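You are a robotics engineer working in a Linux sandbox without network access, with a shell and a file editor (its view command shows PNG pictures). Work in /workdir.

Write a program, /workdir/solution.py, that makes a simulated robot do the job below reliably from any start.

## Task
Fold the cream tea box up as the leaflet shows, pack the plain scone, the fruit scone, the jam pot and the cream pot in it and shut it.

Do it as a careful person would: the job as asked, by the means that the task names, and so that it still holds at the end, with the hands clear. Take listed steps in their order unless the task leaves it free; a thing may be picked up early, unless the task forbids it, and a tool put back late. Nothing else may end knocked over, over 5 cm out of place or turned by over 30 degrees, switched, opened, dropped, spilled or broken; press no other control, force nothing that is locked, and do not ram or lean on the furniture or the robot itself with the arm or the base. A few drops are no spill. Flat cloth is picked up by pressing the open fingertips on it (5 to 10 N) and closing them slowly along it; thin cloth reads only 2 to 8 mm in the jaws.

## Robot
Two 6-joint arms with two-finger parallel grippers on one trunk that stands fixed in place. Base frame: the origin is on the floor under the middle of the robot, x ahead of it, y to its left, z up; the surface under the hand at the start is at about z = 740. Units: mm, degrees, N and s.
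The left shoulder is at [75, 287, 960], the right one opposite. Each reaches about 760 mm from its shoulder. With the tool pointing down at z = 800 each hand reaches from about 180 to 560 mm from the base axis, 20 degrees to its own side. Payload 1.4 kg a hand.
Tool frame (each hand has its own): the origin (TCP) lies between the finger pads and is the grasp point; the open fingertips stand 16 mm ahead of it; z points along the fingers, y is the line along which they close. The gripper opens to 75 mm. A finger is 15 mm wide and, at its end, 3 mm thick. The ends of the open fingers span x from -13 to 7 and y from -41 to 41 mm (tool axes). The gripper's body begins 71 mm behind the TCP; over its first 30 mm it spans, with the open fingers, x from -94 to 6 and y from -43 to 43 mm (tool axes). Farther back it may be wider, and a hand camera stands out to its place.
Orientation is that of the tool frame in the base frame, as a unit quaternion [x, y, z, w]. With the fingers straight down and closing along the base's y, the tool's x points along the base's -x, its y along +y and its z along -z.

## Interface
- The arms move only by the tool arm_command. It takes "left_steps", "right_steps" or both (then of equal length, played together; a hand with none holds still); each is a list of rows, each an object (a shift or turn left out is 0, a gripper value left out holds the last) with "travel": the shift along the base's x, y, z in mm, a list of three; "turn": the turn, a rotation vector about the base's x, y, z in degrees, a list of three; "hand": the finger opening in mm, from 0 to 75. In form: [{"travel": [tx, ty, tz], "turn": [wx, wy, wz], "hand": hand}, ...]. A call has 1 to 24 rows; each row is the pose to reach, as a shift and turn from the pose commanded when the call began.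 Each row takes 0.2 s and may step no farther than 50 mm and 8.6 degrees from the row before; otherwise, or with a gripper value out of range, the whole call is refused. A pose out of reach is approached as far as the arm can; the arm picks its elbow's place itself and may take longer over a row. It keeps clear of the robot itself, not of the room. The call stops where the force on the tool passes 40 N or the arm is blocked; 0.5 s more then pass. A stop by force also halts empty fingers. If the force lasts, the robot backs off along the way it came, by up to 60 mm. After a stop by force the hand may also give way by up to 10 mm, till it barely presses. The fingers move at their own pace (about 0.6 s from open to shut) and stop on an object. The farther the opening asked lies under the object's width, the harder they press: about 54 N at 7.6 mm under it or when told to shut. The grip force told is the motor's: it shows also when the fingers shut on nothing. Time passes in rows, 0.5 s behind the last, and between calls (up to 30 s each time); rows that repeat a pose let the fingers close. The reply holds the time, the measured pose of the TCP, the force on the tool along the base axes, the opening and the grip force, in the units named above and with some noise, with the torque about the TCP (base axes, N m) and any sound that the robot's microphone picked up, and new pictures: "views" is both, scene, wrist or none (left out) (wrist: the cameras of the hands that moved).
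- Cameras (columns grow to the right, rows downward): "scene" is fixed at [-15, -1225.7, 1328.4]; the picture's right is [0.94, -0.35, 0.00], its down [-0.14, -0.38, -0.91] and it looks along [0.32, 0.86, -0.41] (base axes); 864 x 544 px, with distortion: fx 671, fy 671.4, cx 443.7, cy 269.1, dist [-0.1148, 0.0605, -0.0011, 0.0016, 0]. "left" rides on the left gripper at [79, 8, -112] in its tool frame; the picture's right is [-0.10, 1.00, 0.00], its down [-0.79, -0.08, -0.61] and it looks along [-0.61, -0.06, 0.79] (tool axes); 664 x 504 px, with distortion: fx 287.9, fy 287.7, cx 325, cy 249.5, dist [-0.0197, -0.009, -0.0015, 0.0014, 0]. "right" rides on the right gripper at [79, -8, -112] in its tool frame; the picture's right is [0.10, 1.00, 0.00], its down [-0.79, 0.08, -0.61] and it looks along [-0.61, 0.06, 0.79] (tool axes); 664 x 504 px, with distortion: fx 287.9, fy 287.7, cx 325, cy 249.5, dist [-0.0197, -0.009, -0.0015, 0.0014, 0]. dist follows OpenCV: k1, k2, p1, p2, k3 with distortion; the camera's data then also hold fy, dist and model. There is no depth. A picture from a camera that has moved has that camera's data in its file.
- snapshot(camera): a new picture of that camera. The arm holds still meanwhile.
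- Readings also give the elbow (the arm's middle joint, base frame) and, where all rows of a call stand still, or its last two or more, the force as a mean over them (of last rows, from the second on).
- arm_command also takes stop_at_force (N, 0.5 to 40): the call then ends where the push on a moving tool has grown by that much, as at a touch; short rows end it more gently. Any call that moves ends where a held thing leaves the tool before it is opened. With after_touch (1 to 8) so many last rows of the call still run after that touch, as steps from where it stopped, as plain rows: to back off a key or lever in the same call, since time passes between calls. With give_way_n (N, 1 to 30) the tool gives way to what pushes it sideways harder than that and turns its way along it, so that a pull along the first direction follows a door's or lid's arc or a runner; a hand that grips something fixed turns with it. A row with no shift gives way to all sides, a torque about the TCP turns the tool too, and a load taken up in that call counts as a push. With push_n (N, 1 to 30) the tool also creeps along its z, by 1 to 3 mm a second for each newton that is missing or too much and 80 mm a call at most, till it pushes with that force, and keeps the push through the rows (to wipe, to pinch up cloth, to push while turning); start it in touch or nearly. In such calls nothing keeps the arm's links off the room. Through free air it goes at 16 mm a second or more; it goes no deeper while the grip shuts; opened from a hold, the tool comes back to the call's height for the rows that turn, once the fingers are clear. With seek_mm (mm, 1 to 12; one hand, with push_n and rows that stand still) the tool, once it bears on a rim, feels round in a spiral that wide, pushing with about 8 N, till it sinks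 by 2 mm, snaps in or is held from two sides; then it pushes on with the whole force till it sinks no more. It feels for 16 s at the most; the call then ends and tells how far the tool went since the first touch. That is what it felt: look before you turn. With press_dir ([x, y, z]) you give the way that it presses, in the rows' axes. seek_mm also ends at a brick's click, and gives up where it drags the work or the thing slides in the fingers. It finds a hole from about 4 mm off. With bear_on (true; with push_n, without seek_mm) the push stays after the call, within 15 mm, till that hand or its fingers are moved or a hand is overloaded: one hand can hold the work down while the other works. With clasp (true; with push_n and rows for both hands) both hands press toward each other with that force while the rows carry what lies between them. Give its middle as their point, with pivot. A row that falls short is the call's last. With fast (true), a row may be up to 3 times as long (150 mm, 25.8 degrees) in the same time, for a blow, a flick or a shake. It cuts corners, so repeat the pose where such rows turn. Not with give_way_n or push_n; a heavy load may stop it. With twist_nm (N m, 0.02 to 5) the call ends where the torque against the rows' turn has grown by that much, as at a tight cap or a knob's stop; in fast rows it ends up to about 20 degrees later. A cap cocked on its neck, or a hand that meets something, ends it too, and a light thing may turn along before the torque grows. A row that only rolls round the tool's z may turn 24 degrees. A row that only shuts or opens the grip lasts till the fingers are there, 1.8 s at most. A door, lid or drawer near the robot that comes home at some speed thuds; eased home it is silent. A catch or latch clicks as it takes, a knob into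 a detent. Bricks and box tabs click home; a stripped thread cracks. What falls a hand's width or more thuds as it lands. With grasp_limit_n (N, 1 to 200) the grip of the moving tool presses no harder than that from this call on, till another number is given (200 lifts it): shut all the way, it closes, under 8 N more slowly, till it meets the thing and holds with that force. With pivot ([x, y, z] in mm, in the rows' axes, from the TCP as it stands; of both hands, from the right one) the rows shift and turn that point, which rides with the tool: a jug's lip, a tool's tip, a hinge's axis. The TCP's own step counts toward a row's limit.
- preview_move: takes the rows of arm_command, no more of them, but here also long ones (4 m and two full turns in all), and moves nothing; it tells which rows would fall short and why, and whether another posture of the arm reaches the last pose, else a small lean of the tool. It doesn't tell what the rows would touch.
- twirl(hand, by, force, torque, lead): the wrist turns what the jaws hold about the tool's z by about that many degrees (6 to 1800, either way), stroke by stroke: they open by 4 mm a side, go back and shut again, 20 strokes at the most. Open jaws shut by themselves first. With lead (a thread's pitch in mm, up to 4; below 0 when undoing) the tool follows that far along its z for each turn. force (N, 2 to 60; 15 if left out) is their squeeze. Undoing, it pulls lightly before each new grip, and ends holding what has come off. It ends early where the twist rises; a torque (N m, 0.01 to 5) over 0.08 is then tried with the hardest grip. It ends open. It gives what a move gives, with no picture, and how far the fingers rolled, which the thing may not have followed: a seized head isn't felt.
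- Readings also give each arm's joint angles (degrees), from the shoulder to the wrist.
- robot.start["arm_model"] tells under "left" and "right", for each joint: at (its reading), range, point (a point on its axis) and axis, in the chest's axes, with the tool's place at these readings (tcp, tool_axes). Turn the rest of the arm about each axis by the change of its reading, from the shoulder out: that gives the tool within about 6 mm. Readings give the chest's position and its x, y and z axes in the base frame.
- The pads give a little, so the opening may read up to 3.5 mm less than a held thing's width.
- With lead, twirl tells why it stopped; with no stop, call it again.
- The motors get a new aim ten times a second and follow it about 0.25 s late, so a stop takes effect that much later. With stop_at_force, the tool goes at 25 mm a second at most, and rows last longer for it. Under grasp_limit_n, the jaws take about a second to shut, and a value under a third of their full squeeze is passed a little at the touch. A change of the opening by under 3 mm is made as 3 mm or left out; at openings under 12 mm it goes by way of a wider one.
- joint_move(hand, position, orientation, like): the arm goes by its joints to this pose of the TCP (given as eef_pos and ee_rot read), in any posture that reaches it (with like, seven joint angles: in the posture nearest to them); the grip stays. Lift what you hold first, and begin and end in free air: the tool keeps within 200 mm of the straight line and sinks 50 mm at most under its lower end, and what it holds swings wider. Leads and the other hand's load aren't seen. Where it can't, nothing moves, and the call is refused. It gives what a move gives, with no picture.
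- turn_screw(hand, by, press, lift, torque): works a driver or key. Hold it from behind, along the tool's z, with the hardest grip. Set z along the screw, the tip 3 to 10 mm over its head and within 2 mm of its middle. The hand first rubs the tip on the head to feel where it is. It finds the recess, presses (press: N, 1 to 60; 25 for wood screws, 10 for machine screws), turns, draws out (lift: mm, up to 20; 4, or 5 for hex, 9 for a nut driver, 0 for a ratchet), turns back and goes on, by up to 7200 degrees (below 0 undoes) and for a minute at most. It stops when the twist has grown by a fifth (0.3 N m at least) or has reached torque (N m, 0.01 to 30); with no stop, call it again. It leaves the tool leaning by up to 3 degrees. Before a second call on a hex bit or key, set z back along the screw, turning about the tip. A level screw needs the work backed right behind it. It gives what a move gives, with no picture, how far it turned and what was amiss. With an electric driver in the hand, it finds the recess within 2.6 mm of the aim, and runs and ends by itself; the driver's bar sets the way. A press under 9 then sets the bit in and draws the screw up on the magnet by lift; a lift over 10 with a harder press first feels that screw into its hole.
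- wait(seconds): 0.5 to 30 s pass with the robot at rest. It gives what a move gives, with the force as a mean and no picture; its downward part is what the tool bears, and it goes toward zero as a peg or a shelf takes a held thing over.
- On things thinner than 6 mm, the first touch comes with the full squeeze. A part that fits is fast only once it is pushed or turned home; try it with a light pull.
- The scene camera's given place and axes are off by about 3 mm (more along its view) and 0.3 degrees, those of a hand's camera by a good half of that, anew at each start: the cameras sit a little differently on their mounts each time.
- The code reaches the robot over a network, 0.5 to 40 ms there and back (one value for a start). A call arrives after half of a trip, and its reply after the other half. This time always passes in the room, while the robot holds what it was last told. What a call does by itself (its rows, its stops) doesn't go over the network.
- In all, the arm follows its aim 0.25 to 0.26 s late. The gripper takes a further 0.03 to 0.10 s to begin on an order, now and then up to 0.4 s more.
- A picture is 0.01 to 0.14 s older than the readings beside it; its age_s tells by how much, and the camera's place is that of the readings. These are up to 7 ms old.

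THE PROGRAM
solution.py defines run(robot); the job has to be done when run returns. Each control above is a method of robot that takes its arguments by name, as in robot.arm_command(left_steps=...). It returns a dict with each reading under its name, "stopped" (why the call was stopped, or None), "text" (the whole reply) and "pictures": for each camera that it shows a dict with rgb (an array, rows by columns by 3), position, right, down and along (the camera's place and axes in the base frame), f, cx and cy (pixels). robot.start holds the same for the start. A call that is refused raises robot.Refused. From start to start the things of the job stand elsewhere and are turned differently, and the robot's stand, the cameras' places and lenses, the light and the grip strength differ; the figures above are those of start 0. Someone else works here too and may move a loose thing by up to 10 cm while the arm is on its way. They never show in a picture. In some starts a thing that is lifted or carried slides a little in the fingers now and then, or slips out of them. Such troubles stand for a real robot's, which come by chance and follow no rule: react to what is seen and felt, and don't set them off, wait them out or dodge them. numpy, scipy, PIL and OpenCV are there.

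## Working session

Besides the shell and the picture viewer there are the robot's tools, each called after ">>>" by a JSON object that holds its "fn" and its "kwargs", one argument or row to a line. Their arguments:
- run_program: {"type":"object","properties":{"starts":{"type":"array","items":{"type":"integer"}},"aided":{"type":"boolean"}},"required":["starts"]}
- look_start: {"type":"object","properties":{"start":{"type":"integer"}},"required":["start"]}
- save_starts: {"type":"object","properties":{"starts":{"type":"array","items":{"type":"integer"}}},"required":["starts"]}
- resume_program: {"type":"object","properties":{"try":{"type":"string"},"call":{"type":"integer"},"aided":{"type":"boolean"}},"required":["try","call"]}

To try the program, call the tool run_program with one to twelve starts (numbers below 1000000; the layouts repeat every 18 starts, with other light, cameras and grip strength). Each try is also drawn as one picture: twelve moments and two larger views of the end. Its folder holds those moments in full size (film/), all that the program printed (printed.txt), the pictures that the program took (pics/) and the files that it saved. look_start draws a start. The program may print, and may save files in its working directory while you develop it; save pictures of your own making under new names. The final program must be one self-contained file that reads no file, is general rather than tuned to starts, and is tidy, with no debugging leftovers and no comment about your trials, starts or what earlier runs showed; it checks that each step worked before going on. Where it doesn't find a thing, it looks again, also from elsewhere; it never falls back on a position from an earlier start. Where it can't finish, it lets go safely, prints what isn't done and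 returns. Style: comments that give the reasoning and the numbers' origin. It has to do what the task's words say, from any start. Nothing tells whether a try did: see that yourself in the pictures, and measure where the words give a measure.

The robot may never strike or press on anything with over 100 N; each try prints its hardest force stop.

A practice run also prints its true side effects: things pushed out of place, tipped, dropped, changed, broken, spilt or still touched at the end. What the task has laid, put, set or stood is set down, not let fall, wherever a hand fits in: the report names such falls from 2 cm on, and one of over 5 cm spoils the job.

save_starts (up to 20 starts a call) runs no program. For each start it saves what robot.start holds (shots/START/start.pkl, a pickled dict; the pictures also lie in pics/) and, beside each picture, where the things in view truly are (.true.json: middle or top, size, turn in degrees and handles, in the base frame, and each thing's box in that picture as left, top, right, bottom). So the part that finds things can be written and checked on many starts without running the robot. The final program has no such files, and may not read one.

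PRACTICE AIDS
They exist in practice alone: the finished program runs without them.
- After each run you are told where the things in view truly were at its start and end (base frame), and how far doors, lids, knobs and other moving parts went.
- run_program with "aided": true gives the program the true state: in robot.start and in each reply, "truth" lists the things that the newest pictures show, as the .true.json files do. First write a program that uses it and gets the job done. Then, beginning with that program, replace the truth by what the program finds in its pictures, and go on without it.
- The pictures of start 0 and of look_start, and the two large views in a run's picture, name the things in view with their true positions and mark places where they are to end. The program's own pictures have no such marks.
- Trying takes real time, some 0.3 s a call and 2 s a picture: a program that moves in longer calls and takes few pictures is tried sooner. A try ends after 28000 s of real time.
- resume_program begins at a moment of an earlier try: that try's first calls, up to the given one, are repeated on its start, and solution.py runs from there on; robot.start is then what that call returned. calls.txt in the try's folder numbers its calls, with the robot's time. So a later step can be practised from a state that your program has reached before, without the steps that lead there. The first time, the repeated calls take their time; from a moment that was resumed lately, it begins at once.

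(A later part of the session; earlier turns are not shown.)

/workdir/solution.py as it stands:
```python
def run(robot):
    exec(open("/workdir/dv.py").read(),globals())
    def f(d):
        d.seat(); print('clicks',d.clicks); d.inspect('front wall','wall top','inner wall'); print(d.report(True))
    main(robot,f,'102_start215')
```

View /tmp/s.png

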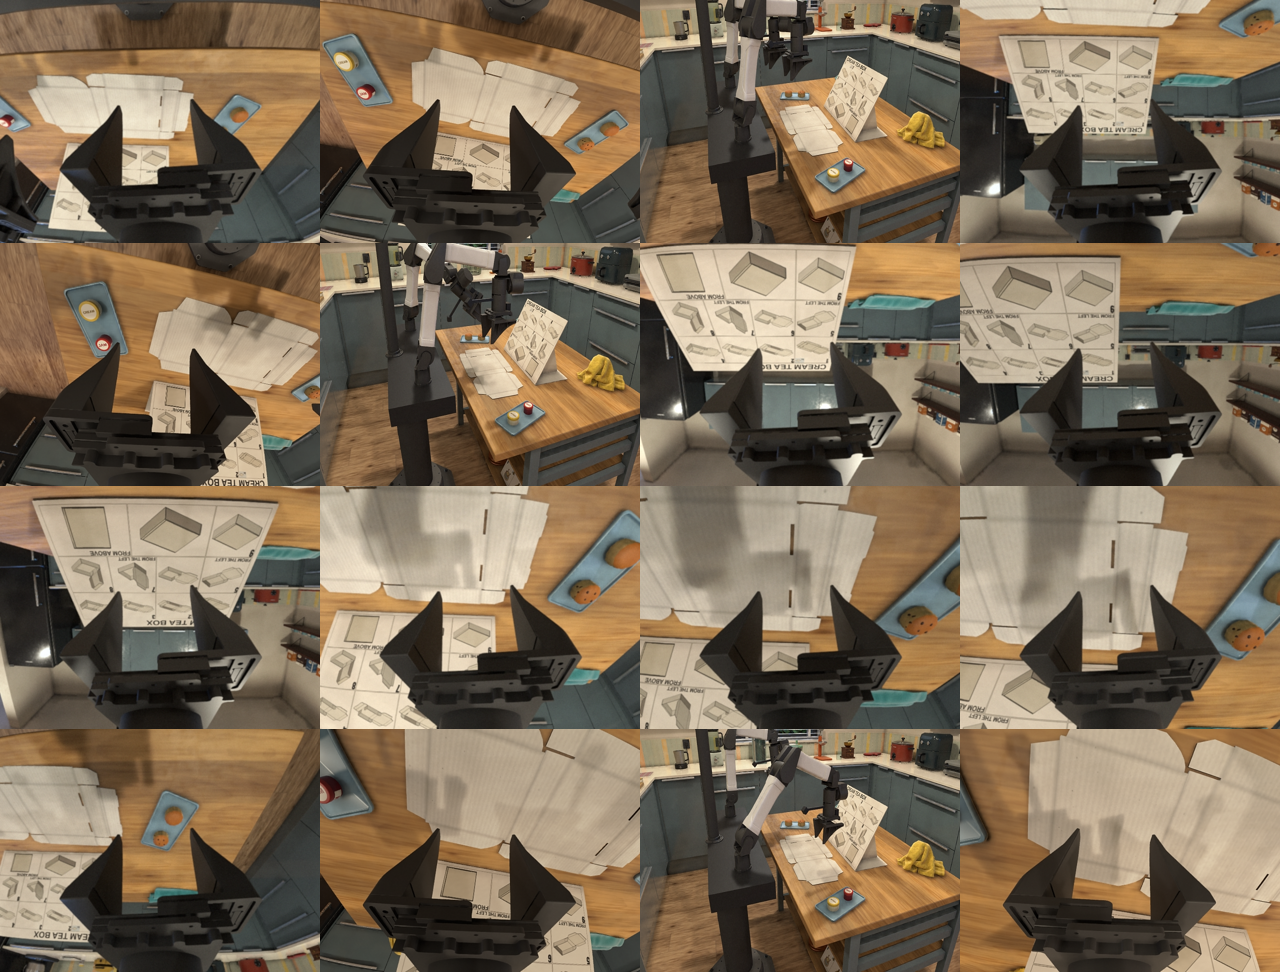

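```bash
cd /workdir && ls && wc -l src/*.py && cat stub.sh && cat src/a_core.py
```

```text
__pycache__
coll.py
dev.py
dev2.py
dv.py
ed.py
ev.py
fc.py
fe.py
feas.py
kin.py
lays.py
lg.py
mock.py
ops.py
oracle.py
pics
rm.py
runs
safe1.py
safe2.py
sc.sh
sheet.py
shots
sl.py
solution.py
src
src_094
src_102
st.py
start0
stub.sh
t1.py
tray.py
vd.py
vis.py
  330 src/a_core.py
  478 src/b_sight.py
  553 src/c_fold.py
  196 src/d_pack.py
  219 src/e_job.py
 1776 total
#!/bin/bash
# ./stub.sh "body of f(d)" [state]
printf 'def run(robot):\n    exec(open("/workdir/dv.py").read(),globals())\n    def f(d):\n        %s\n    main(robot,f%s)\n' "$1" "${2:+,'$2'}" > /workdir/solution.py
import collections
import contextlib
import itertools
import math
import re

import cv2
import numpy as np
from scipy.optimize import least_squares
from scipy.spatial.transform import Rotation

TABLE = 740.0                       # height of the table top
CARD = 2.7                          # thickness of the card
X, Y, Z = np.eye(3)
DOWN = np.diag([-1.0, 1.0, -1.0])   # fingers straight down, closing along y
TIP = np.array([0.0, 0.0, 16.0])    # the fingertips in the tool frame
HANDS = ('left', 'right')
SIGN = {'left': 1, 'right': -1}     # the side of the base's y that a hand lives on
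OTHER = {'left': 'right', 'right': 'left'}


class Trouble(Exception):
    """A step did not work."""


def vec(*v):
    return np.array(v, float)


def unit(v):
    return v / np.linalg.norm(v)


def cos_sin(degrees):
    return math.cos(math.radians(degrees)), math.sin(math.radians(degrees))


def turn(axis, degrees):
    """Rotation matrix about a unit axis."""
    (c, s), (x, y, z) = cos_sin(degrees), axis
    k = np.array([[0, -z, y], [z, 0, -x], [-y, x, 0]])
    return np.eye(3) + s * k + (1 - c) * k @ k


def from_rotvec(degrees):
    return Rotation.from_rotvec(degrees, degrees=True).as_matrix()


def to_rotvec(R):
    return Rotation.from_matrix(R).as_rotvec(degrees=True)


def orthonormal(M):
    u, _, v = np.linalg.svd(M)
    return u @ v


class Pose:
    """Place p and axes R of a tool or a frame; for a tool also the opening w (None: keep it)."""

    def __init__(self, p, R, w=None):
        self.p, self.R, self.w = np.array(p, float), R, w

    def at(self, point):
        return self.p + np.asarray(point, float) @ self.R.T

    def local(self, point):
        return (np.asarray(point, float) - self.p) @ self.R

    def shifted(self, by):
        return Pose(self.p + by, self.R, self.w)

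    def seen_from(self, frame):
        return Pose(frame.local(self.p), frame.R.T @ self.R, self.w)

    def placed_in(self, frame):
        return Pose(frame.at(self.p), frame.R @ self.R, self.w)

    def opened(self, w):
        return Pose(self.p, self.R, w)

    def tool(self, place, R, point=TIP, w=None):
        """The tool pose that puts a point of the tool at a place; place and R are given in this frame."""
        R = self.R @ R
        return Pose(self.at(place) - R @ point, R, w)

    @property
    def yaw(self):
        return math.degrees(math.atan2(self.R[1, 0], self.R[0, 0]))


# ---------------------------------------------------------------- arms

class Arm:
    """One arm: its chain, its latest readings and how far these lie from the truth."""

    JOINTS = [0, 1, 3, 4, 5, 6]     # the third of the seven readings belongs to no joint
    # Give of the joints in degrees per N m, from the lag under load: servo plus the flex that no reading shows.
    FLEX = vec(0.05, 0.05, 0.17, 1.1, 0.5, 0.5)
    GIVE = np.degrees(1 / vec(200, 350, 250, 15, 15, 9)) + FLEX
    # The faults that part the readings from the truth: joint offsets (6, degrees), sag under the arm's own weight
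    # (4, degrees per N m), shifts of the shoulder and of the tool (3 + 3, mm), and the camera's shift and turn on
    # its mount (3 mm + 3 degrees). Each has a usual value and a spread.
    USUAL = np.r_[np.zeros(6), FLEX[1:5], np.zeros(12)]
    SPREAD = np.r_[1, 1, 1.5, 1.5, 1.5, 4, 0.05, 0.1, 0.4, 0.4, [5] * 3, [1.5] * 3, [2] * 3, [0.2] * 3]

    def __init__(self, start, hand):
        model, chest = start['arm_model'][hand], vec(*start['chest position'])
        self.hand = hand
        self.home = np.array(model['at'], float)[self.JOINTS]
        self.range = np.array(model['range'], float)[self.JOINTS]
        self.points = np.array(model['point'], float)[self.JOINTS] + chest
        self.axes = np.array([unit(a) for a in np.array(model['axis'], float)[self.JOINTS]])
        self.tool = Pose(chest + model['tcp'], orthonormal(np.array(model['tool_axes'], float).T))
        self.fault = self.USUAL
        self.read(start)
        self.command = self.reading

    def read(self, reply):
        h = self.hand
        self.reading = Pose(reply[h + '_eef_pos'], Rotation.from_quat(reply[h + '_ee_rot']).as_matrix())
        self.q = np.array(reply[h + '_joint angles'], float)[self.JOINTS]
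        self.force = np.array(reply[h + '_contact_force'], float)
        self.width, self.squeeze = reply[h + '_width'], reply[h + '_grip_force']

    def chain(self, q):
        """The tool's pose and each joint's point and axis at the joint angles q."""
        R, t, points, axes = np.eye(3), np.zeros(3), [], []
        for point, axis, angle in zip(self.points, self.axes, q - self.home):
            points.append(R @ point + t)
            axes.append(R @ axis)
            r = turn(axis, angle)
            t, R = t + R @ (point - r @ point), R @ r
        return Pose(R @ self.tool.p + t, R @ self.tool.R), np.array(points), np.array(axes)

    def solve(self, pose, q=None):
        """Joint angles for a pose, and the degrees left to the nearest joint end (below 0: out of reach)."""
        q = self.home if q is None else q
        for _ in range(40):
            now, points, axes = self.chain(q)
            miss = np.r_[pose.p - now.p, 200 * np.radians(to_rotvec(pose.R @ now.R.T))]
            if np.abs(miss).max() < 0.1:
                return q, min((q - self.range[:, 0]).min(), (self.range[:, 1] - q).min())
            J = np.r_[np.cross(axes, now.p - points).T, 200 * axes.T]
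            step = np.degrees(np.linalg.solve(J.T @ J + 25 * np.eye(6), J.T @ miss))
            q = q + step * min(1, 20 / np.abs(step).max())
        return q, -np.linalg.norm(miss)

    def stretch(self, pose):
        """The distance from shoulder to wrist at a pose, by the arm's model: 516 mm when the elbow is straight."""
        # The last two axes meet at this point of the tool, 74 mm from the wrist's first axis in the arm's plane.
        cross = pose.at((-44, 0, -166)) - self.points[0]
        out = unit(cross * (1, 1, 0))
        wrist = cross - 74 * unit(out * (out @ pose.R[:, 2]) + Z * pose.R[2, 2])
        return np.linalg.norm(wrist - 20 * out - 41 * Z)

    def effects(self, q):
        """6 x 16 matrix: how the first 16 faults shift (mm) and turn (degrees) the tool at the angles q."""
        pose, points, axes = self.chain(q)
        # Rough masses (kg) and centres of the links give the weight's torque on each joint.
        links = [(1, 1.2, (points[1] + points[2]) / 2), (2, 1.0, (points[2] + points[3]) / 2),
                 (3, 0.4, points[3]), (4, 0.4, points[4]), (5, 0.7, pose.at((-44, 0, -90)))]
        torque = [sum(m * np.cross(c - points[j], -9.81e-3 * Z) @ axes[j] for k, m, c in links if k >= j)
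                  for j in range(1, 5)]
        J = np.r_[np.radians(np.cross(axes, pose.p - points)).T, axes.T]
        return np.c_[J, J[:, 1:5] * torque, np.eye(6, 3), np.eye(6, 3) @ pose.R]

    def camera_effects(self, camera):
        """How all the faults shift and turn the hand's camera, which is now read to be at that place."""
        effects = self.effects(self.q)
        effects[:3] += np.radians(np.cross(effects[3:].T, camera - self.reading.p)).T
        return np.c_[effects, np.kron(np.eye(2), self.reading.R)]

    def corrected(self, pose, q, way=1):
        """The true pose for a read one (way 1), or the reading for a true one (way -1)."""
        e = way * self.effects(q) @ self.fault[:16]
        return Pose(pose.p + e[:3], from_rotvec(e[3:]) @ pose.R, pose.w)

    @property
    def pose(self):
        return self.corrected(self.reading, self.q)

    @property
    def aim(self):
        return self.corrected(self.command, self.q).opened(None)

    def as_read(self, pose):
        return self.corrected(pose, self.solve(pose, self.q)[0], -1)

    def pushing(self, pose, force, point=TIP):
        """The pose to command so that the soft arm stands at `pose` while `point` pushes with `force`."""
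        q = self.solve(pose, self.q)[0]
        now, points, axes = self.chain(q)
        bent = self.chain(q + self.GIVE * (np.cross(axes, now.at(point) - points) @ force) / 1000)[0]
        return Pose(pose.p + bent.p - now.p, bent.R @ now.R.T @ pose.R, pose.w)


class Body:
    """Moves both arms through true poses."""

    SAFE = TABLE + 68               # fingertips at this height clear the open tray and all the food

    def __init__(self, robot):
        self.robot = robot
        self.arms = {h: Arm(robot.start, h) for h in HANDS}
        self.clicks = 0

    def note(self, reply):
        for arm in self.arms.values():
            arm.read(reply)
        self.clicks += ' '.join(re.findall(r'heard:.*', reply['text'])).count('click')
        return reply

    def rows(self, hand, poses):
        now = self.arms[hand].command
        return [dict(travel=(p.p - now.p).tolist(), turn=to_rotvec(p.R @ now.R.T).tolist(),
                     **({} if p.w is None else {'hand': float(p.w)})) for p in poses]

    def paths(self, goals):
        """Goals (a pose or a list for each hand) as lists of equal length, in terms of the readings."""
        goals = {h: g if isinstance(g, list) else [g] for h, g in goals.items()}
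        n = max(map(len, goals.values()))
        paths = {h: [self.arms[h].as_read(p) for p in g] for h, g in goals.items()}
        # Should a nearly straight arm sag through, it could not be led back.
        if any(self.arms[h].stretch(pose) > 513 for h in paths for pose in paths[h]):
            raise Trouble('an arm does not reach so far')
        return {h: p + p[-1:] * (n - len(p)) for h, p in paths.items()}

    def move(self, goals, step=12, twist=4, rest=0, carrying=False, **options):
        """Straight lines through the goals at `step` mm and `twist` degrees a row, then `rest` rows still."""
        poses = {h: p + p[-1:] * rest for h, p in self.cut(self.paths(goals), step, twist).items()}
        idle = {h: arm.reading for h, arm in self.arms.items() if h not in goals}
        while any(poses.values()):
            part = {h: p[:24] for h, p in poses.items()}
            reply = self.note(self.robot.arm_command(**{h + '_steps': self.rows(h, p) for h, p in part.items()},
                                                     **options))
            stopped, short = reply['stopped'], [h for h in part if h + ' hand out of reach' in reply['text']]
            aims = {h: part[h][-1] if h in part else arm.command for h, arm in self.arms.items()}
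            for h, arm in self.arms.items():
                # A call that was cut short leaves the command where the hand has got to, a stop that of both hands.
                # An idle hand that was pressing has eased back since, unless it was the cause.
                stood = idle[h] if h in idle and f'({h} hand)' not in (stopped or '') else arm.reading
                arm.command = stood if stopped or h in short else aims[h]
            if stopped and 'left the tool' in stopped and not carrying:
                # Card that touched both fingers for a moment counts as a held thing; the move goes on.
                row = int(re.search(r'stopped in row (\d+)', reply['text']).group(1))
                left = len(next(iter(poses.values()))) - row + 1
                poses = self.cut({h: poses[h][-left:] if h in poses else [aims[h].opened(None)] * left for h in HANDS},
                                 step, twist)
            elif stopped or short:
                raise Trouble(stopped or f'the {short[0]} hand could not get there')
            else:
                poses = {h: p[24:] for h, p in poses.items()}

    def cut(self, paths, step, twist):
        """The paths, from the present commands on, cut into rows."""
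        last = {h: self.arms[h].command for h in paths}
        poses = {h: [] for h in paths}
        for goal in (dict(zip(paths, g)) for g in zip(*paths.values())):
            spin = {h: to_rotvec(goal[h].R @ last[h].R.T) for h in goal}
            n = math.ceil(max(max(np.linalg.norm(goal[h].p - last[h].p) / step, np.linalg.norm(spin[h]) / twist, 0.1)
                              for h in goal) - 1e-6)
            for h in goal:
                poses[h] += [Pose(last[h].p + (goal[h].p - last[h].p) * i / n,
                                  from_rotvec(spin[h] * i / n) @ last[h].R, goal[h].w) for i in range(1, n + 1)]
            last = goal
        return poses

    def possible(self, goals):
        try:
            paths = self.paths(goals)
        except Trouble:
            return False
        reply = self.robot.preview_move(**{h + '_steps': self.rows(h, p) for h, p in paths.items()})
        return 'fall short' not in reply['text']

    @staticmethod
    def raised(pose, height=SAFE):
        return pose.shifted(Z * max(0, height - pose.at(TIP)[2]))

    def routes(self, goals, heights):
        """Ways from here to the goals: up, across and down; first straight, then with the hands ever more apart."""
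        for apart in (None, 0, 60, 130):
            way = {}
            for h, goal in goals.items():
                now, goal = self.arms[h].aim, goal[0] if isinstance(goal, list) else goal
                a, b = (self.raised(p, heights.get(h, self.SAFE)) for p in (now, goal))
                # The wrist cannot roll through half a turn from DOWN, so a wide roll goes by way of the middle.
                rolls = [Pose(p.p, p.R @ DOWN).yaw for p in (a, b)]
                half = (turn(Z, sum(rolls) / 2) @ DOWN if abs(rolls[0] - rolls[1]) > 100 else
                        from_rotvec(to_rotvec(b.R @ a.R.T) / 2) @ a.R)
                across = [Pose((a.p + b.p) / 2, half, goal.w)]
                if apart is not None:
                    # Between x = 300 and 390 a hand is clear of the trunk and well within reach.
                    across = [p.shifted(vec(np.clip(p.p[0], 300, 390) - p.p[0], SIGN[h] * apart, 0))
                              for p in [a] + across + [b]]
                way[h] = [a] + across + [b, goal]
            yield way

    def route(self, goals, heights):
        """A way that the arms can go, or None. Where a goal is a list, the way to its first pose, if all are in reach."""
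        later = {h: g[1:] if isinstance(g, list) else [] for h, g in goals.items()}
        return next((way for way in self.routes(goals, heights) if self.possible({h: way[h] + later[h] for h in way})), None)

    def travel(self, goals, **heights):
        """Go through free air to the goals, with each hand's fingertips at least at its height."""
        way = self.route(goals, heights)
        if not way:
            raise Trouble('no way for the arms')
        self.move(way, step=45, twist=8.3, rest=1)
        self.settle(goals)

    def settle(self, hands):
        """In free air a hand rests within 4 mm of its command; if not, the command was lost track of."""
        lost = {h: arm.aim for h, arm in self.arms.items()
                if h in hands and np.linalg.norm(arm.command.p - arm.reading.p) > 6}
        if lost:
            self.wait(0.5)
            lost = {h: p for h, p in lost.items() if np.linalg.norm(self.arms[h].pose.p - p.p) > 5}
            for h in lost:
                self.arms[h].command = self.arms[h].reading
            if lost:
                self.move(lost)

    def grip(self, hand, width, limit=200):
        self.note(self.robot.arm_command(**{hand + '_steps': [{'hand': width}] * 2}, grasp_limit_n=limit))
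        return self.arms[hand].width

    def wait(self, seconds):
        self.note(self.robot.wait(seconds=seconds))
```

```bash
cd /workdir && cat src/b_sight.py
```

```text
# ---------------------------------------------------------------- the card

def mirrored(half):
    return [half[0]] + [(-x, y) for x, y in half] + half[:0:-1]


# Each panel's parent and its outline as the blank lies flat, the crease to the parent first. The box frame lies on
# the table under the middle of the base, with y toward the front wall. "Far" is its +x side, away from the robot.
PANELS = {'base': (None, mirrored([(84, -89), (84, 89)])),
          'front wall': ('base', mirrored([(85.2, 89), (85.2, 132)])),
          'wall top': ('front wall', mirrored([(81.5, 132), (81.5, 138.7)])),
          'inner wall': ('wall top', mirrored([(81.5, 138.7), (78, 178.4)])),
          'back wall': ('base', mirrored([(84, -89), (84, -132.2)])),
          'lid': ('back wall', mirrored([(79.5, -132.2), (79.5, -300.2)])),
          'flap': ('lid', mirrored([(75, -300.2), (63, -334.3)]))}
SIDES = {1: 'far', -1: 'near'}
for s, side in SIDES.items():
    for name, parent, outline in (
            (' side', side + ' side', [(84, 85.6), (84, -85.6), (127, -85.6), (127, 85.6)]),
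            (' front ear', side + ' side', [(125, 85.6), (86.4, 85.6), (86.4, 139.8), (116, 139.8), (125, 122)]),
            (' back ear', side + ' side', [(125, -85.6), (86.4, -85.6), (86.4, -135.6), (116, -135.6), (125, -118)]),
            (' wing', 'lid', [(79.5, -295), (79.5, -136.3), (92, -143.5), (104, -158), (113, -177), (113, -282.5)]),
            (' tab', 'inner wall', [(29, 178.4), (63, 178.4), (63, 181.2), (29, 181.2)])):
        PANELS[side + name] = ('base' if name == ' side' else parent, [(s * x, y) for x, y in outline])


class Card:
    """The blank as slabs on hinges. Their faces are white, and their cut edges as brown as the table."""

    def __init__(self):
        self.names = list(PANELS)
        self.parents = [parent and self.names.index(parent) for parent, _ in PANELS.values()]
        outlines = [np.c_[outline, np.full(len(outline), CARD / 2)] for _, outline in PANELS.values()]
        self.hinges = np.array([(o[0] + o[1]) / 2 for o in outlines])
        self.axes = np.array([unit(o[1] - o[0]) * np.sign(np.cross(o[1] - o[0], o[2] - o[0])[2]) for o in outlines])
        self.carries = np.eye(len(outlines), dtype=bool)      # [panel, crease]: the crease swings the panel
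        planes, marks = [], []
        for i, outline in enumerate(outlines):
            if i:
                self.carries[i] |= self.carries[self.parents[i]]
            creases = [j for j, name in enumerate(self.names) if j == i or self.parents[j] == i and 'tab' not in name]
            faces = [(*Z, CARD, True), (*-Z, 0, True)]
            for a, b in zip(outline, np.roll(outline, -1, 0)):
                along, length = unit(b - a), np.linalg.norm(b - a)
                out = np.cross(along, Z) * np.sign(np.cross(along, Z) @ (a - outline.mean(0)))
                folded = any(abs(self.axes[j] @ out) + abs((self.hinges[j] - a) @ out) < 0.1 for j in creases)
                faces.append((*out, out @ a, folded))
                marks += [(*(a + along * d + Z * z), *along, i)
                          for d in np.arange(length % 6 / 2 + 3, length - 2, 6) for z in (-CARD / 2, CARD / 2)]
            planes.append(faces + faces[:1] * (8 - len(faces)))
        self.planes, self.marks = np.array(planes, float), np.array(marks)

    def unmoved(self, creases):
        """Which panels none of these creases swings."""
        return ~self.carries[:, [self.names.index(name) for name in creases]].any(1)

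    def reach(self, crease):
        """How far from a crease the card that it swings extends."""
        i = self.names.index(crease)
        marks = self.marks[~self.unmoved([crease])[self.marks[:, 6].astype(int)], :3]
        return np.linalg.norm(np.cross(marks - self.hinges[i], self.axes[i]), axis=1).max()

    def points(self, frames, column=0):
        """The marks along all edges where they now are; with column 3, the edges' directions there."""
        panel = self.marks[:, 6].astype(int)
        turned = np.einsum('nij,nj->ni', frames[0][panel], self.marks[:, column:column + 3])
        return turned if column else turned + frames[1][panel]

    def frames(self, box, angles):
        """For each panel the turn and shift that take it from flat to where it is."""
        R, t = [box.R], [box.p]
        for name, parent, hinge, axis in list(zip(self.names, self.parents, self.hinges, self.axes))[1:]:
            R.append(R[parent] @ turn(axis, angles[name]))
            t.append(t[parent] + (R[parent] - R[-1]) @ hinge)
        return np.array(R), np.array(t)

    def cast(self, frames, origin, rays):
        """How far along each ray it meets the card (inf: never), whether the card is white there, and whether it
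        is sure to look so: the outside of a raised panel may take the colour of the table, which lights it."""
        normals = np.einsum('pij,pfj->pfi', frames[0], self.planes[..., :3])
        room = self.planes[..., 3] + np.einsum('pfi,pi->pf', normals, frames[1] - origin)
        rate = (normals.reshape(-1, 3) @ rays.T + 1e-9).astype(np.float32).reshape(*room.shape, -1)
        reach = room[..., None].astype(np.float32) / rate
        entry = np.where(rate < 0, reach, 0)
        near = entry.max(1)
        near[near >= np.where(rate > 0, reach, np.inf).min(1)] = np.inf
        panel, each = near.argmin(0), np.arange(len(rays))
        depth, face = near[panel, each], entry[panel, :, each].argmax(1)
        return depth, np.isfinite(depth) & (self.planes[panel, face, 4] > 0), (face != 1) | (normals[panel, 1, 2] > 0.5)

    def edges(self, frames, view, anywhere=False):
        """Points where the view should show white card end: place, panel, pixel, the way out of the white, and
        whether the edge is sure to show."""
        panel = self.marks[:, 6].astype(int)
        place, along = self.points(frames), self.points(frames, 3)
        pixel = view.project(place)
        out = (view.project(place + along) - pixel) @ [[0, 1], [-1, 0]]
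        out /= np.linalg.norm(out, axis=1)[:, None] + 1e-9
        depth = view.camera.local(place)[:, 2]
        k = np.flatnonzero((np.isfinite(view.sample(view.white, pixel)) | anywhere) & (depth > 30))

        def beside(pixels):
            return self.cast(frames, view.camera.p, view.rays(pixel[k] + pixels * out[k]))

        (near, white, _), (far, also, _) = beside(0.3), beside(-0.3)
        out[k[white]] *= -1
        k = k[(white != also) & (np.minimum(near, far) > depth[k] - 4)]
        # Blur swallows a strip of white or of brown that is much under two pixels wide.
        _, white, sure = beside(-2)
        wide = white & ~beside(1.3)[1]
        return (*(values[k[wide]] for values in (place, panel, pixel, out)), sure[wide])


# ---------------------------------------------------------------- pictures

# The food in the order of packing: the hand on its side, its top's radius and height, its place in the box and the
# squeeze that it gets. A scone dents from 7 N on, and jaws that catch it again after a slide overshoot by 3 N.
Food = collections.namedtuple('Food', 'hand radius height spot squeeze')
FOOD = {'plain scone': Food('left', 23, 26, (33, 33), 3.5), 'fruit scone': Food('left', 23, 26, (-33, 33), 3.5),
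        'jam pot': Food('right', 20, 30, (33, -33), 12), 'cream pot': Food('right', 24, 28, (-33, -33), 12)}


def ramp(values, zero, one):
    return np.nan_to_num((values - zero) / (one - zero)).clip(0, 1)


class View:
    """A picture without its distortion. `slope` tells how the robot's faults shift and turn its camera."""

    def __init__(self, picture, slope):
        self.focal, self.middle = vec(picture['f'], picture['fy']), vec(picture['cx'], picture['cy'])
        lens = np.r_[np.c_[np.diag(self.focal), self.middle], [Z]]
        self.rgb = cv2.undistort(np.asarray(picture['rgb'], np.float32), lens, vec(*picture['dist']))
        self.given = Pose(picture['position'], orthonormal(np.c_[picture['right'], picture['down'], picture['along']]))
        self.camera, self.slope = self.given, slope
        self.own = np.zeros(6)      # what is left over for this picture alone, chiefly play in the joints
        # Light and shade change the brightness tenfold but leave blue over red alone: about 0.47 on the wood,
        # 1.7 times that on the card and 3 times that on the trays.
        red, green, blue = np.moveaxis(cv2.GaussianBlur(self.rgb, (0, 0), 0.7) + 1, 2, 0)
        wooden = (blue < 0.62 * red) & (red > 90)
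        wood, grain = ([np.median((c / red)[wooden]) for c in (blue, green)] if wooden.sum() > 5000 else (0.47, 0.74))
        self.tint, self.hue = blue / red / wood, green / red / grain
        # The grippers are as grey as the card but far darker; thin dark lines are the card's own cut edges.
        dark = (red < np.where(self.tint > 1.2, 0.36, 0.27) * np.percentile(red, 90)).astype(np.uint8)
        self.dark = cv2.dilate(cv2.morphologyEx(dark, cv2.MORPH_OPEN, np.ones((7, 7))), np.ones((5, 5))) > 0
        self.white = np.where(self.dark | (self.tint > 2.3), np.nan, blue - 1.3 * wood * red).astype(np.float32)

    def aim(self, faults):
        twist = self.slope @ faults + self.own
        self.camera = Pose(self.given.p + twist[:3], from_rotvec(twist[3:]) @ self.given.R)

    def project(self, places):
        seen = self.camera.local(places)
        return seen[..., :2] / np.maximum(seen[..., 2:], 1) * self.focal + self.middle

    def rays(self, pixels):
        flat = (pixels - self.middle) / self.focal
        return np.concatenate([flat, np.ones_like(flat[..., :1])], -1) @ self.camera.R.T

    def ground(self, pixels, height):
        rays = self.rays(pixels)
        return self.camera.p + rays * (height - self.camera.p[2]) / rays[..., 2:]

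    @staticmethod
    def sample(image, pixels):
        """The image at the pixels; nan outside it."""
        if not pixels.size:
            return np.zeros(pixels.shape[:-1])
        grid = pixels.reshape(len(pixels), -1, 2).astype(np.float32)
        values = cv2.remap(image, grid, None, cv2.INTER_LINEAR, borderValue=(np.nan,) * 3)
        return values.reshape(pixels.shape[:-1] + image.shape[2:])

    def steps(self, pixels, out, radius):
        """Where within the radius the white ends, along `out`, and how clearly: 0 to 1, or nan if that is hidden."""
        offsets = np.arange(-radius - 2, radius + 2.1, 0.5)
        line = self.sample(self.white, pixels[:, None] + offsets[:, None] * out[:, None])
        inner, outer = line[:, :-6], line[:, 6:]
        clear = np.nan_to_num((inner > 0) * (inner - outer) / (np.abs(inner) + np.abs(outer) + 8))
        drop = np.nan_to_num(line[:, 1:-5] - line[:, 5:-1])
        best, each = (drop * clear.clip(0))[:, 1:-1].argmax(1) + 1, np.arange(len(line))
        a, b, c = (drop[each, best + k] for k in (-1, 0, 1))
        offset = offsets[3 + best] + np.clip(0.25 * (c - a) / np.maximum(2 * b - a - c, 1e-3), -0.5, 0.5)
        return offset, np.where(np.isnan(inner + outer)[:, len(offsets) // 2 - 3], np.nan, clear[each, best])

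    def rates(self, places, out):
        """Pixels along `out` for each mm that a place moves, and for each mm and degree that the camera does."""
        seen = self.camera.local(places)
        across = out * self.focal / seen[:, 2:]
        rate = np.c_[across, -(across * seen[:, :2]).sum(1) / seen[:, 2]] @ self.camera.R.T
        return rate, -np.c_[rate, np.radians(np.cross(places - self.camera.p, rate))]

    def food(self, name, top, taken=(), near=None):
        """Where that item's top, at that height, shows best, and how well from 0 to 1. Places that are `taken`
        don't count, nor those far from `near`."""
        grid = np.stack(np.meshgrid(np.arange(170, 770, 1.5), np.arange(-720, 720, 1.5), top, indexing='ij'), -1)[:, :, 0]
        pixels, radius = self.project(grid), FOOD[name].radius
        hue, tint, red = (self.sample(image, pixels) for image in (self.hue, self.tint, self.rgb[..., 0].copy()))

        def share(image, inner, outer, toward=(0, 0)):
            x, y = np.ogrid[-33:34:1.5, -33:34:1.5]
            r = np.hypot(x, y)
            ring = ramp(r, inner - 1.5, inner) * ramp(r, outer + 1.5, outer) * (x * toward[0] + y * toward[1] >= r * any(toward) / 2)
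            return cv2.filter2D(image.astype(np.float32), -1, ring / ring.sum())

        # Against the wood, hue and tint are 0.82 and 0.66 on a crust.
        if 'scone' in name:
            crust = ramp(hue, 0.94, 0.86) * ramp(hue, 0.6, 0.7) * ramp(tint, 1.1, 0.9)
            score = share(crust, 0, radius - 1) - share(crust, radius + 2, radius + 6)
            # Currants are specks under 0.8 times as bright as the crust around them.
            red = np.nan_to_num(red)
            currants = ramp(share(red < 0.8 * cv2.blur(red, (7, 7)), 0, radius - 5), 0.004, 0.02)
            score *= 0.8 + 0.2 * (currants if 'fruit' in name else 1 - currants)
        else:
            # Wood, white and the trays' blue lie on one line of hue over tint, and so do their blends in a blurred
            # picture. The cream's yellow rim lies 0.2 over that line, the jam's red one 0.4 under it.
            rim = np.nan_to_num((hue - 1 - 0.34 * (tint - 1)) / (-0.28 if 'jam' in name else 0.13)).clip(0, 1.5)
            around = [(share(rim, radius - 4, radius - 1.5, way) - share(rim, radius - 13, radius - 10, way)).clip(0, 1)
                      for way in ((1, 0), (0, 1), (-1, 0), (0, -1))]
            score = np.prod(around, 0) ** 0.25 * share(ramp(tint, 1.05, 1.35), 0, radius - 10)
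            if 'jam' in name:
                # Nothing else on the table is red, so a pot that shows no ring is still worth a closer look.
                score = np.maximum(score, 0.47 * np.tanh(6 * share(ramp(hue, 0.76, 0.66), 0, radius + 2)))
        for place in taken:
            score[np.linalg.norm(grid[..., :2] - place[:2], axis=2) < 30] = 0
        if near is not None:
            score[np.linalg.norm(grid - near, axis=2) > 45] = 0
        best = grid[np.unravel_index(score.argmax(), score.shape)]
        weight = (score - 0.85 * score.max()).clip(1e-9) * (np.linalg.norm(grid - best, axis=2) < 10)
        return np.tensordot(weight, grid, 2) / weight.sum(), score.max()

    def fingertip(self, guess):
        """The pixel of the fingertip that points up the picture near the guess, or None."""
        grid = guess + np.stack(np.meshgrid(np.arange(-16, 16, 0.25), np.arange(-12, 22, 0.25)), -1)
        red = self.sample(self.rgb, grid)[..., 0]
        finger, behind = np.percentile(red, 12), np.median(red[:40])
        count, labels = cv2.connectedComponents((red < (finger + behind) / 2).astype(np.uint8))
        rows, columns = np.nonzero(labels == np.bincount(labels[-1], minlength=count + 1)[1:].argmax() + 1)
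        if behind < 2.2 * finger or not len(rows) or rows.min() == 0:
            return None
        # The tip is 3 mm, some 6 pixels, wide: its top 3 pixels cover about 18.
        top = rows < rows.min() + 12
        return grid[0, 0] + vec(columns[top].mean(), rows[top].mean()) / 4 if 10 < top.sum() / 16 < 26 else None


class Sight:
    """Keeps the box's pose, its creases' angles and the robot's faults in step with the pictures."""

    SLOTS = {'left': slice(0, 22), 'right': slice(22, 44), 'scene': slice(44, 50)}
    FINGERTIP = vec(4.5, 39.55, 16)    # what a hand's camera sees as the end of an open finger

    def __init__(self, arms):
        self.arms, self.card, self.levers = arms, Card(), {}
        self.box = self.kept = None     # the pose being worked out, and the one that the last look ended with
        self.angles = dict.fromkeys(self.card.names[1:], 0.0)
        self.locked = {'far tab', 'near tab'}   # creases that cannot move
        self.faults = np.r_[Arm.USUAL, Arm.USUAL, np.zeros(6)]
        # Covariance of the faults and of the box's x, y and yaw.
        self.doubt = np.diag(np.r_[Arm.SPREAD, Arm.SPREAD, [4] * 3, [0.3] * 3, 30, 30, 10] ** 2)
        for hand, arm in arms.items():
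            arm.fault = self.faults[self.SLOTS[hand]]

    def view(self, camera, picture):
        view, arm = View(picture, np.zeros((6, len(self.faults)))), self.arms.get(camera)
        if arm:
            # The camera's place is reckoned from the tool's, so that the two cannot drift apart.
            view.given.p = arm.reading.p - view.given.R @ self.levers.setdefault(camera, view.given.local(arm.reading.p))
        view.slope[:, self.SLOTS[camera]] = arm.camera_effects(view.given.p) if arm else np.eye(6)
        view.aim(self.faults)
        return view

    def mount(self, hand, view):
        """Learn from the open fingertips in its picture how a hand's camera sits. Tells whether both showed."""
        arm, mount = self.arms[hand], np.arange(len(self.faults))[self.SLOTS[hand]][-6:]
        view.camera = view.given
        tips = arm.reading.at([self.FINGERTIP * (1, k, 1) for k in (-1, 1)])
        guesses = view.project(tips)
        found = [view.fingertip(guess) for guess in guesses]
        seen = arm.width > 74 and all(pixel is not None for pixel in found)
        if seen:
            J = np.zeros((4, len(self.doubt)))
            J[:, mount] = view.rates(tips.repeat(2, 0), np.tile(np.eye(2), (2, 1)))[1] @ view.slope[:, mount]
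            gain = self.doubt @ J.T @ np.linalg.inv(J @ self.doubt @ J.T + 0.5 ** 2 * np.eye(4))
            self.faults += gain[:-3] @ ((found - guesses).ravel() - J[:, :-3] @ self.faults)
            self.doubt -= gain @ J @ self.doubt
        view.aim(self.faults)
        return seen

    def release(self, box):
        """Forget where the box was; it is now somewhere near this pose."""
        self.box = self.kept = box
        self.doubt[-3:], self.doubt[:, -3:] = 0, 0
        self.doubt[-3:, -3:] = np.diag(vec(30, 30, 10) ** 2)

    def align(self, view, shift, swing):
        """Shift and turn a view's camera, whose place is not yet known well, until it sees the box where it is."""
        box = self.search([view], self.box, shift, swing)[0]
        view.own += np.r_[self.box.at(box.local(view.camera.p)) - view.camera.p, 0, 0, self.box.yaw - box.yaw]
        view.aim(self.faults)

    def search(self, views, box, shift, swing, leave=()):
        """The pose within `shift` mm and `swing` degrees of the box that best puts card inside its outline and
        table outside, and the share of the outline where that holds."""
        counts = self.card.unmoved(leave)
        for margin, step, twist in ((8, 10, 3), (3, 2.5, 0.75)):
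            frames = self.card.frames(box, self.angles)
            grid = np.arange(-shift, shift + 0.1, step)
            shifts = np.stack(np.meshgrid(grid, grid, 0), -1).reshape(-1, 3).astype(np.float32)
            turns = np.arange(-swing, swing + 0.1, twist)
            score, count = np.zeros((len(turns), len(shifts))), 1
            for view in views:
                places, panel, _, out, _ = self.card.edges(frames, view, anywhere=True)
                out = margin * out @ view.camera.R[:, :2].T
                (_, white, _), (depth, *_) = (self.card.cast(frames, view.camera.p, places + k * out - view.camera.p)
                                              for k in (-1, 1))
                pairs = np.stack([places - out, places + out])[:, white & np.isinf(depth) & counts[panel]][:, ::2]
                colour = np.where(np.isnan(view.white), np.nan, np.log(view.tint.clip(1.05, 1.6)) / 0.42).astype(np.float32)
                for i, angle in enumerate(turns):
                    turned = box.p + (pairs - box.p) @ turn(Z, angle).T
                    inner, outer = (view.sample(colour, view.project(shifts[:, None] + p)) for p in turned)
                    score[i] += np.nansum(inner - outer, 1)
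                count += pairs.shape[1]
            i, k = np.unravel_index(score.argmax(), score.shape)
            box, shift, swing = Pose(box.p + shifts[k], turn(Z, turns[i]) @ box.R), step, twist
        return box, score.max() / count

    def scan(self, views, trials):
        """Of the trial angles, adopt those whose edges the views show best."""
        def score(trial):
            frames = self.card.frames(self.box, {**self.angles, **trial})
            total = 0
            for view in views:
                _, _, pixels, out, sure = self.card.edges(frames, view)
                offset, clear = view.steps(pixels, out, 2.5)
                merit = np.minimum(clear, 0.6) * (1 - (offset / 4) ** 2) - 0.25
                total += np.nansum(np.where(sure, merit, merit.clip(-0.05)))
            return total

        self.angles.update(max(trials, key=score))

    def fit(self, views, radii, leave=(), learn=True):
        """Bring faults, pose and angles into the best agreement with the edges, seeking these ever nearer.
        Panels swung by the creases in `leave` don't count. Gives the share of edges met in each view."""
        names, n = self.card.names, len(self.faults)
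        first = n + 2 + len(names)
        # Unknowns: faults, box (x, y, yaw), angles, each view's own twist. A crease that was folded creeps.
        creep = [0.01 if name in self.locked else 0.5 if abs(self.angles[name]) < 3 else 3 for name in names[1:]]
        prior = np.diag(np.r_[np.zeros(n), 0.3, 0.3, 0.1, creep, ([0.8] * 3 + [0.2] * 3) * len(views)] ** 2)
        prior[:n + 3, :n + 3] += self.doubt
        weight, faults = np.linalg.inv(prior), self.faults.copy()
        moved = np.r_[np.zeros(first), np.ravel([view.own for view in views])]
        moved[n:n + 3] = *(self.box.p - self.kept.p)[:2], to_rotvec(self.box.R @ self.kept.R.T)[2]
        counts = self.card.unmoved(leave)
        for radius in radii:
            R, t = frames = self.card.frames(self.box, self.angles)
            axes, hinges = np.einsum('pij,pj->pi', R, self.card.axes), np.einsum('pij,pj->pi', R, self.card.hinges) + t
            axes[0], hinges[0] = Z, self.box.p
            rows, misses, shares = [], [], []
            for i, view in enumerate(views):
                places, panel, pixels, out, sure = self.card.edges(frames, view)
                offset, clear = view.steps(pixels, out, radius)
                k = (clear > 0.3) & counts[panel]
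                met = k & (np.abs(offset) < 1.2)
                shares.append(met.sum() / ((np.isfinite(clear) & counts[panel] & (sure | met)).sum() + 10))
                rate, twist = view.rates(places[k], out[k])
                swing = np.einsum('npi,ni->np', np.cross(axes, places[k, None] - hinges), rate)
                J = np.zeros((k.sum(), len(moved)))
                J[:, :first] = np.c_[twist @ view.slope, rate[:, :2], np.radians(swing) * self.card.carries[panel[k]]]
                J[:, first + 6 * i:first + 6 * i + 6] = twist
                rows.append(J)
                misses.append(offset[k])
            J, miss, step = np.concatenate(rows), np.concatenate(misses), np.zeros(len(moved))
            scale = max(0.6, radius / 4)
            for _ in range(4):
                # Cauchy weights: an edge that belongs to something else pulls hardly at all.
                trust = 1 / (scale ** 2 + (miss - J @ step) ** 2) / 2
                normal = J.T @ (J * trust[:, None]) + weight
                step = np.linalg.solve(normal, J.T @ (trust * miss) - weight @ moved)
            moved += step
            self.box = Pose(self.box.p + (*step[n:n + 2], 0), turn(Z, step[n + 2]) @ self.box.R)
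            for name, change in zip(names[1:], step[n + 3:first]):
                self.angles[name] = max(self.angles[name] + change, -60 if ' ear' in name else -4)
            for view, own in zip(views, moved[first:].reshape(-1, 6)):
                view.own = own.copy()
                view.aim(faults + moved[:n])
        if learn:
            self.faults += moved[:n]
            self.kept, self.doubt = self.box, np.linalg.inv(normal)[:n + 3, :n + 3]
        else:
            for view in views:
                view.own += view.slope @ moved[:n]
        return shares

    def guess(self, views, name):
        """Find a crease's angle anew, by trying all that it can have."""
        low, high = (-60, 130) if ' ear' in name else (-6, 110)
        step = math.degrees(4 / self.card.reach(name))
        if name == 'lid':
            # The back wall bears the greater moment, so the lid's own crease is never folded much farther.
            self.scan(views, [{'back wall': wall, name: angle}
                              for wall in range(0, 95, 8) for angle in np.arange(low, wall + 12, 1.5 * step)])
        elif name == 'inner wall':
            # The wall's three creases are seen as one shape: unrolled, sprung back part of the way, or rolled in.
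            shapes = (0, 0), (25, 10), (42, 10), (55, 10), (55, 25), (55, 40), (55, 55)
            self.scan(views, [{'front wall': wall, 'wall top': top, name: inner} for wall, (top, inner) in
                              [*itertools.product(range(0, 95, 4), shapes), (89, (80, 99))]])
        else:
            self.scan(views, [{name: angle} for angle in np.arange(low, high, step)])

    def update(self, views, creases, need):
        """Take in new views, with the angles of these creases unknown, if the two best show `need` of their edges."""
        angles, kept, doubt = dict(self.angles), self.kept, self.doubt

        def reset():
            self.angles.update(angles)
            self.box, self.kept, self.doubt = kept, kept, doubt.copy()
            for view in views:
                view.own[:] = 0
                view.aim(self.faults)

        def trial(box=None):
            reset()
            if box:
                self.release(box)
            self.fit(views, (9, 6, 3), creases, learn=False)
            for name in creases:
                self.guess(views, name)
            return np.mean(sorted(self.fit(views, (4, 3, 2), learn=False))[-2:])

        share = trial()
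        if share < 0.8:
            reset()
            moved = trial(self.search(views, kept, 120, 21, creases)[0])
            # A low camera hardly tells how far off the box is: one that was not touched is presumed to lie still.
            touched = doubt[-1, -1] > 50
            share = moved if moved > (share if touched else max(share + 0.15, 0.55)) else trial()
        if share < need:
            reset()
            return False
        self.fit(views, (2, 2))
        return True


class Room:
    """The table seen from above: where its near edge runs and how much free space there is at each place."""

    CELL = 3
    XS, YS = np.arange(150, 720, CELL), np.arange(-630, 630, CELL)

    def __init__(self, sight, views):
        grid = np.stack(np.meshgrid(self.XS, self.YS, TABLE, indexing='ij'), -1)[:, :, 0]
        tints, rises = [], []
        for view in views:
            pixels = view.project(grid)
            tints.append(view.sample(np.where(view.dark, np.nan, view.tint).astype(np.float32), pixels))
            # The floor is wood too, but darker and duller than the table.
            red, _, blue = np.moveaxis(view.sample(view.rgb, pixels), 2, 0)
            glow = np.where(tints[-1] < 1.45, np.log(np.maximum(red - blue, 5)), np.nan)[:, np.abs(self.YS) < 450]
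            rises.append(np.mean([np.roll(glow, -i, 0) - np.roll(glow, i, 0) for i in (1, 2, 3)], 0).clip(-0.5, 0.5))
        rises = np.concatenate(rises, 1)[3:np.searchsorted(self.XS, sight.box.p[0])]
        rise = np.nansum(rises, 1) / (np.isfinite(rises).sum(1) + 60)
        # The grain gives steps of up to 0.07, the edge 0.25 or more. An edge out of view is too near to matter.
        self.edge = self.XS[rise.argmax() + 3] if rise.max() > 0.14 else 0
        above = sight.box.p + 5000 * Z
        blank = sight.card.cast(sight.card.frames(sight.box, sight.angles), above, (grid - above).reshape(-1, 3))[0]
        blank = cv2.dilate(np.isfinite(blank).reshape(grid.shape[:2]).astype(np.uint8), np.ones((3, 3)))
        # Whatever most views don't show as wood is in the way, unless it is the blank or lies off the table.
        taken = (np.ma.median(np.ma.masked_invalid(tints), 0).filled(0) > 1.33) & (blank == 0)
        taken[self.XS < self.edge] = False
        taken = cv2.morphologyEx(taken.astype(np.uint8), cv2.MORPH_OPEN, np.ones((5, 5)))
        taken = cv2.morphologyEx(taken, cv2.MORPH_CLOSE, np.ones((19, 19)))     # food may pass for wood
        inside, outside = (cv2.distanceTransform(mask, cv2.DIST_L2, 5) for mask in (taken, 1 - taken))
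        self.free = self.CELL * (outside - inside)

    def clearance(self, places):
        cells = np.rint((places[:, :2] - (self.XS[0], self.YS[0])) / self.CELL).astype(int)
        return self.free[tuple(cells.clip(0, np.array(self.free.shape) - 1).T)].min()
```

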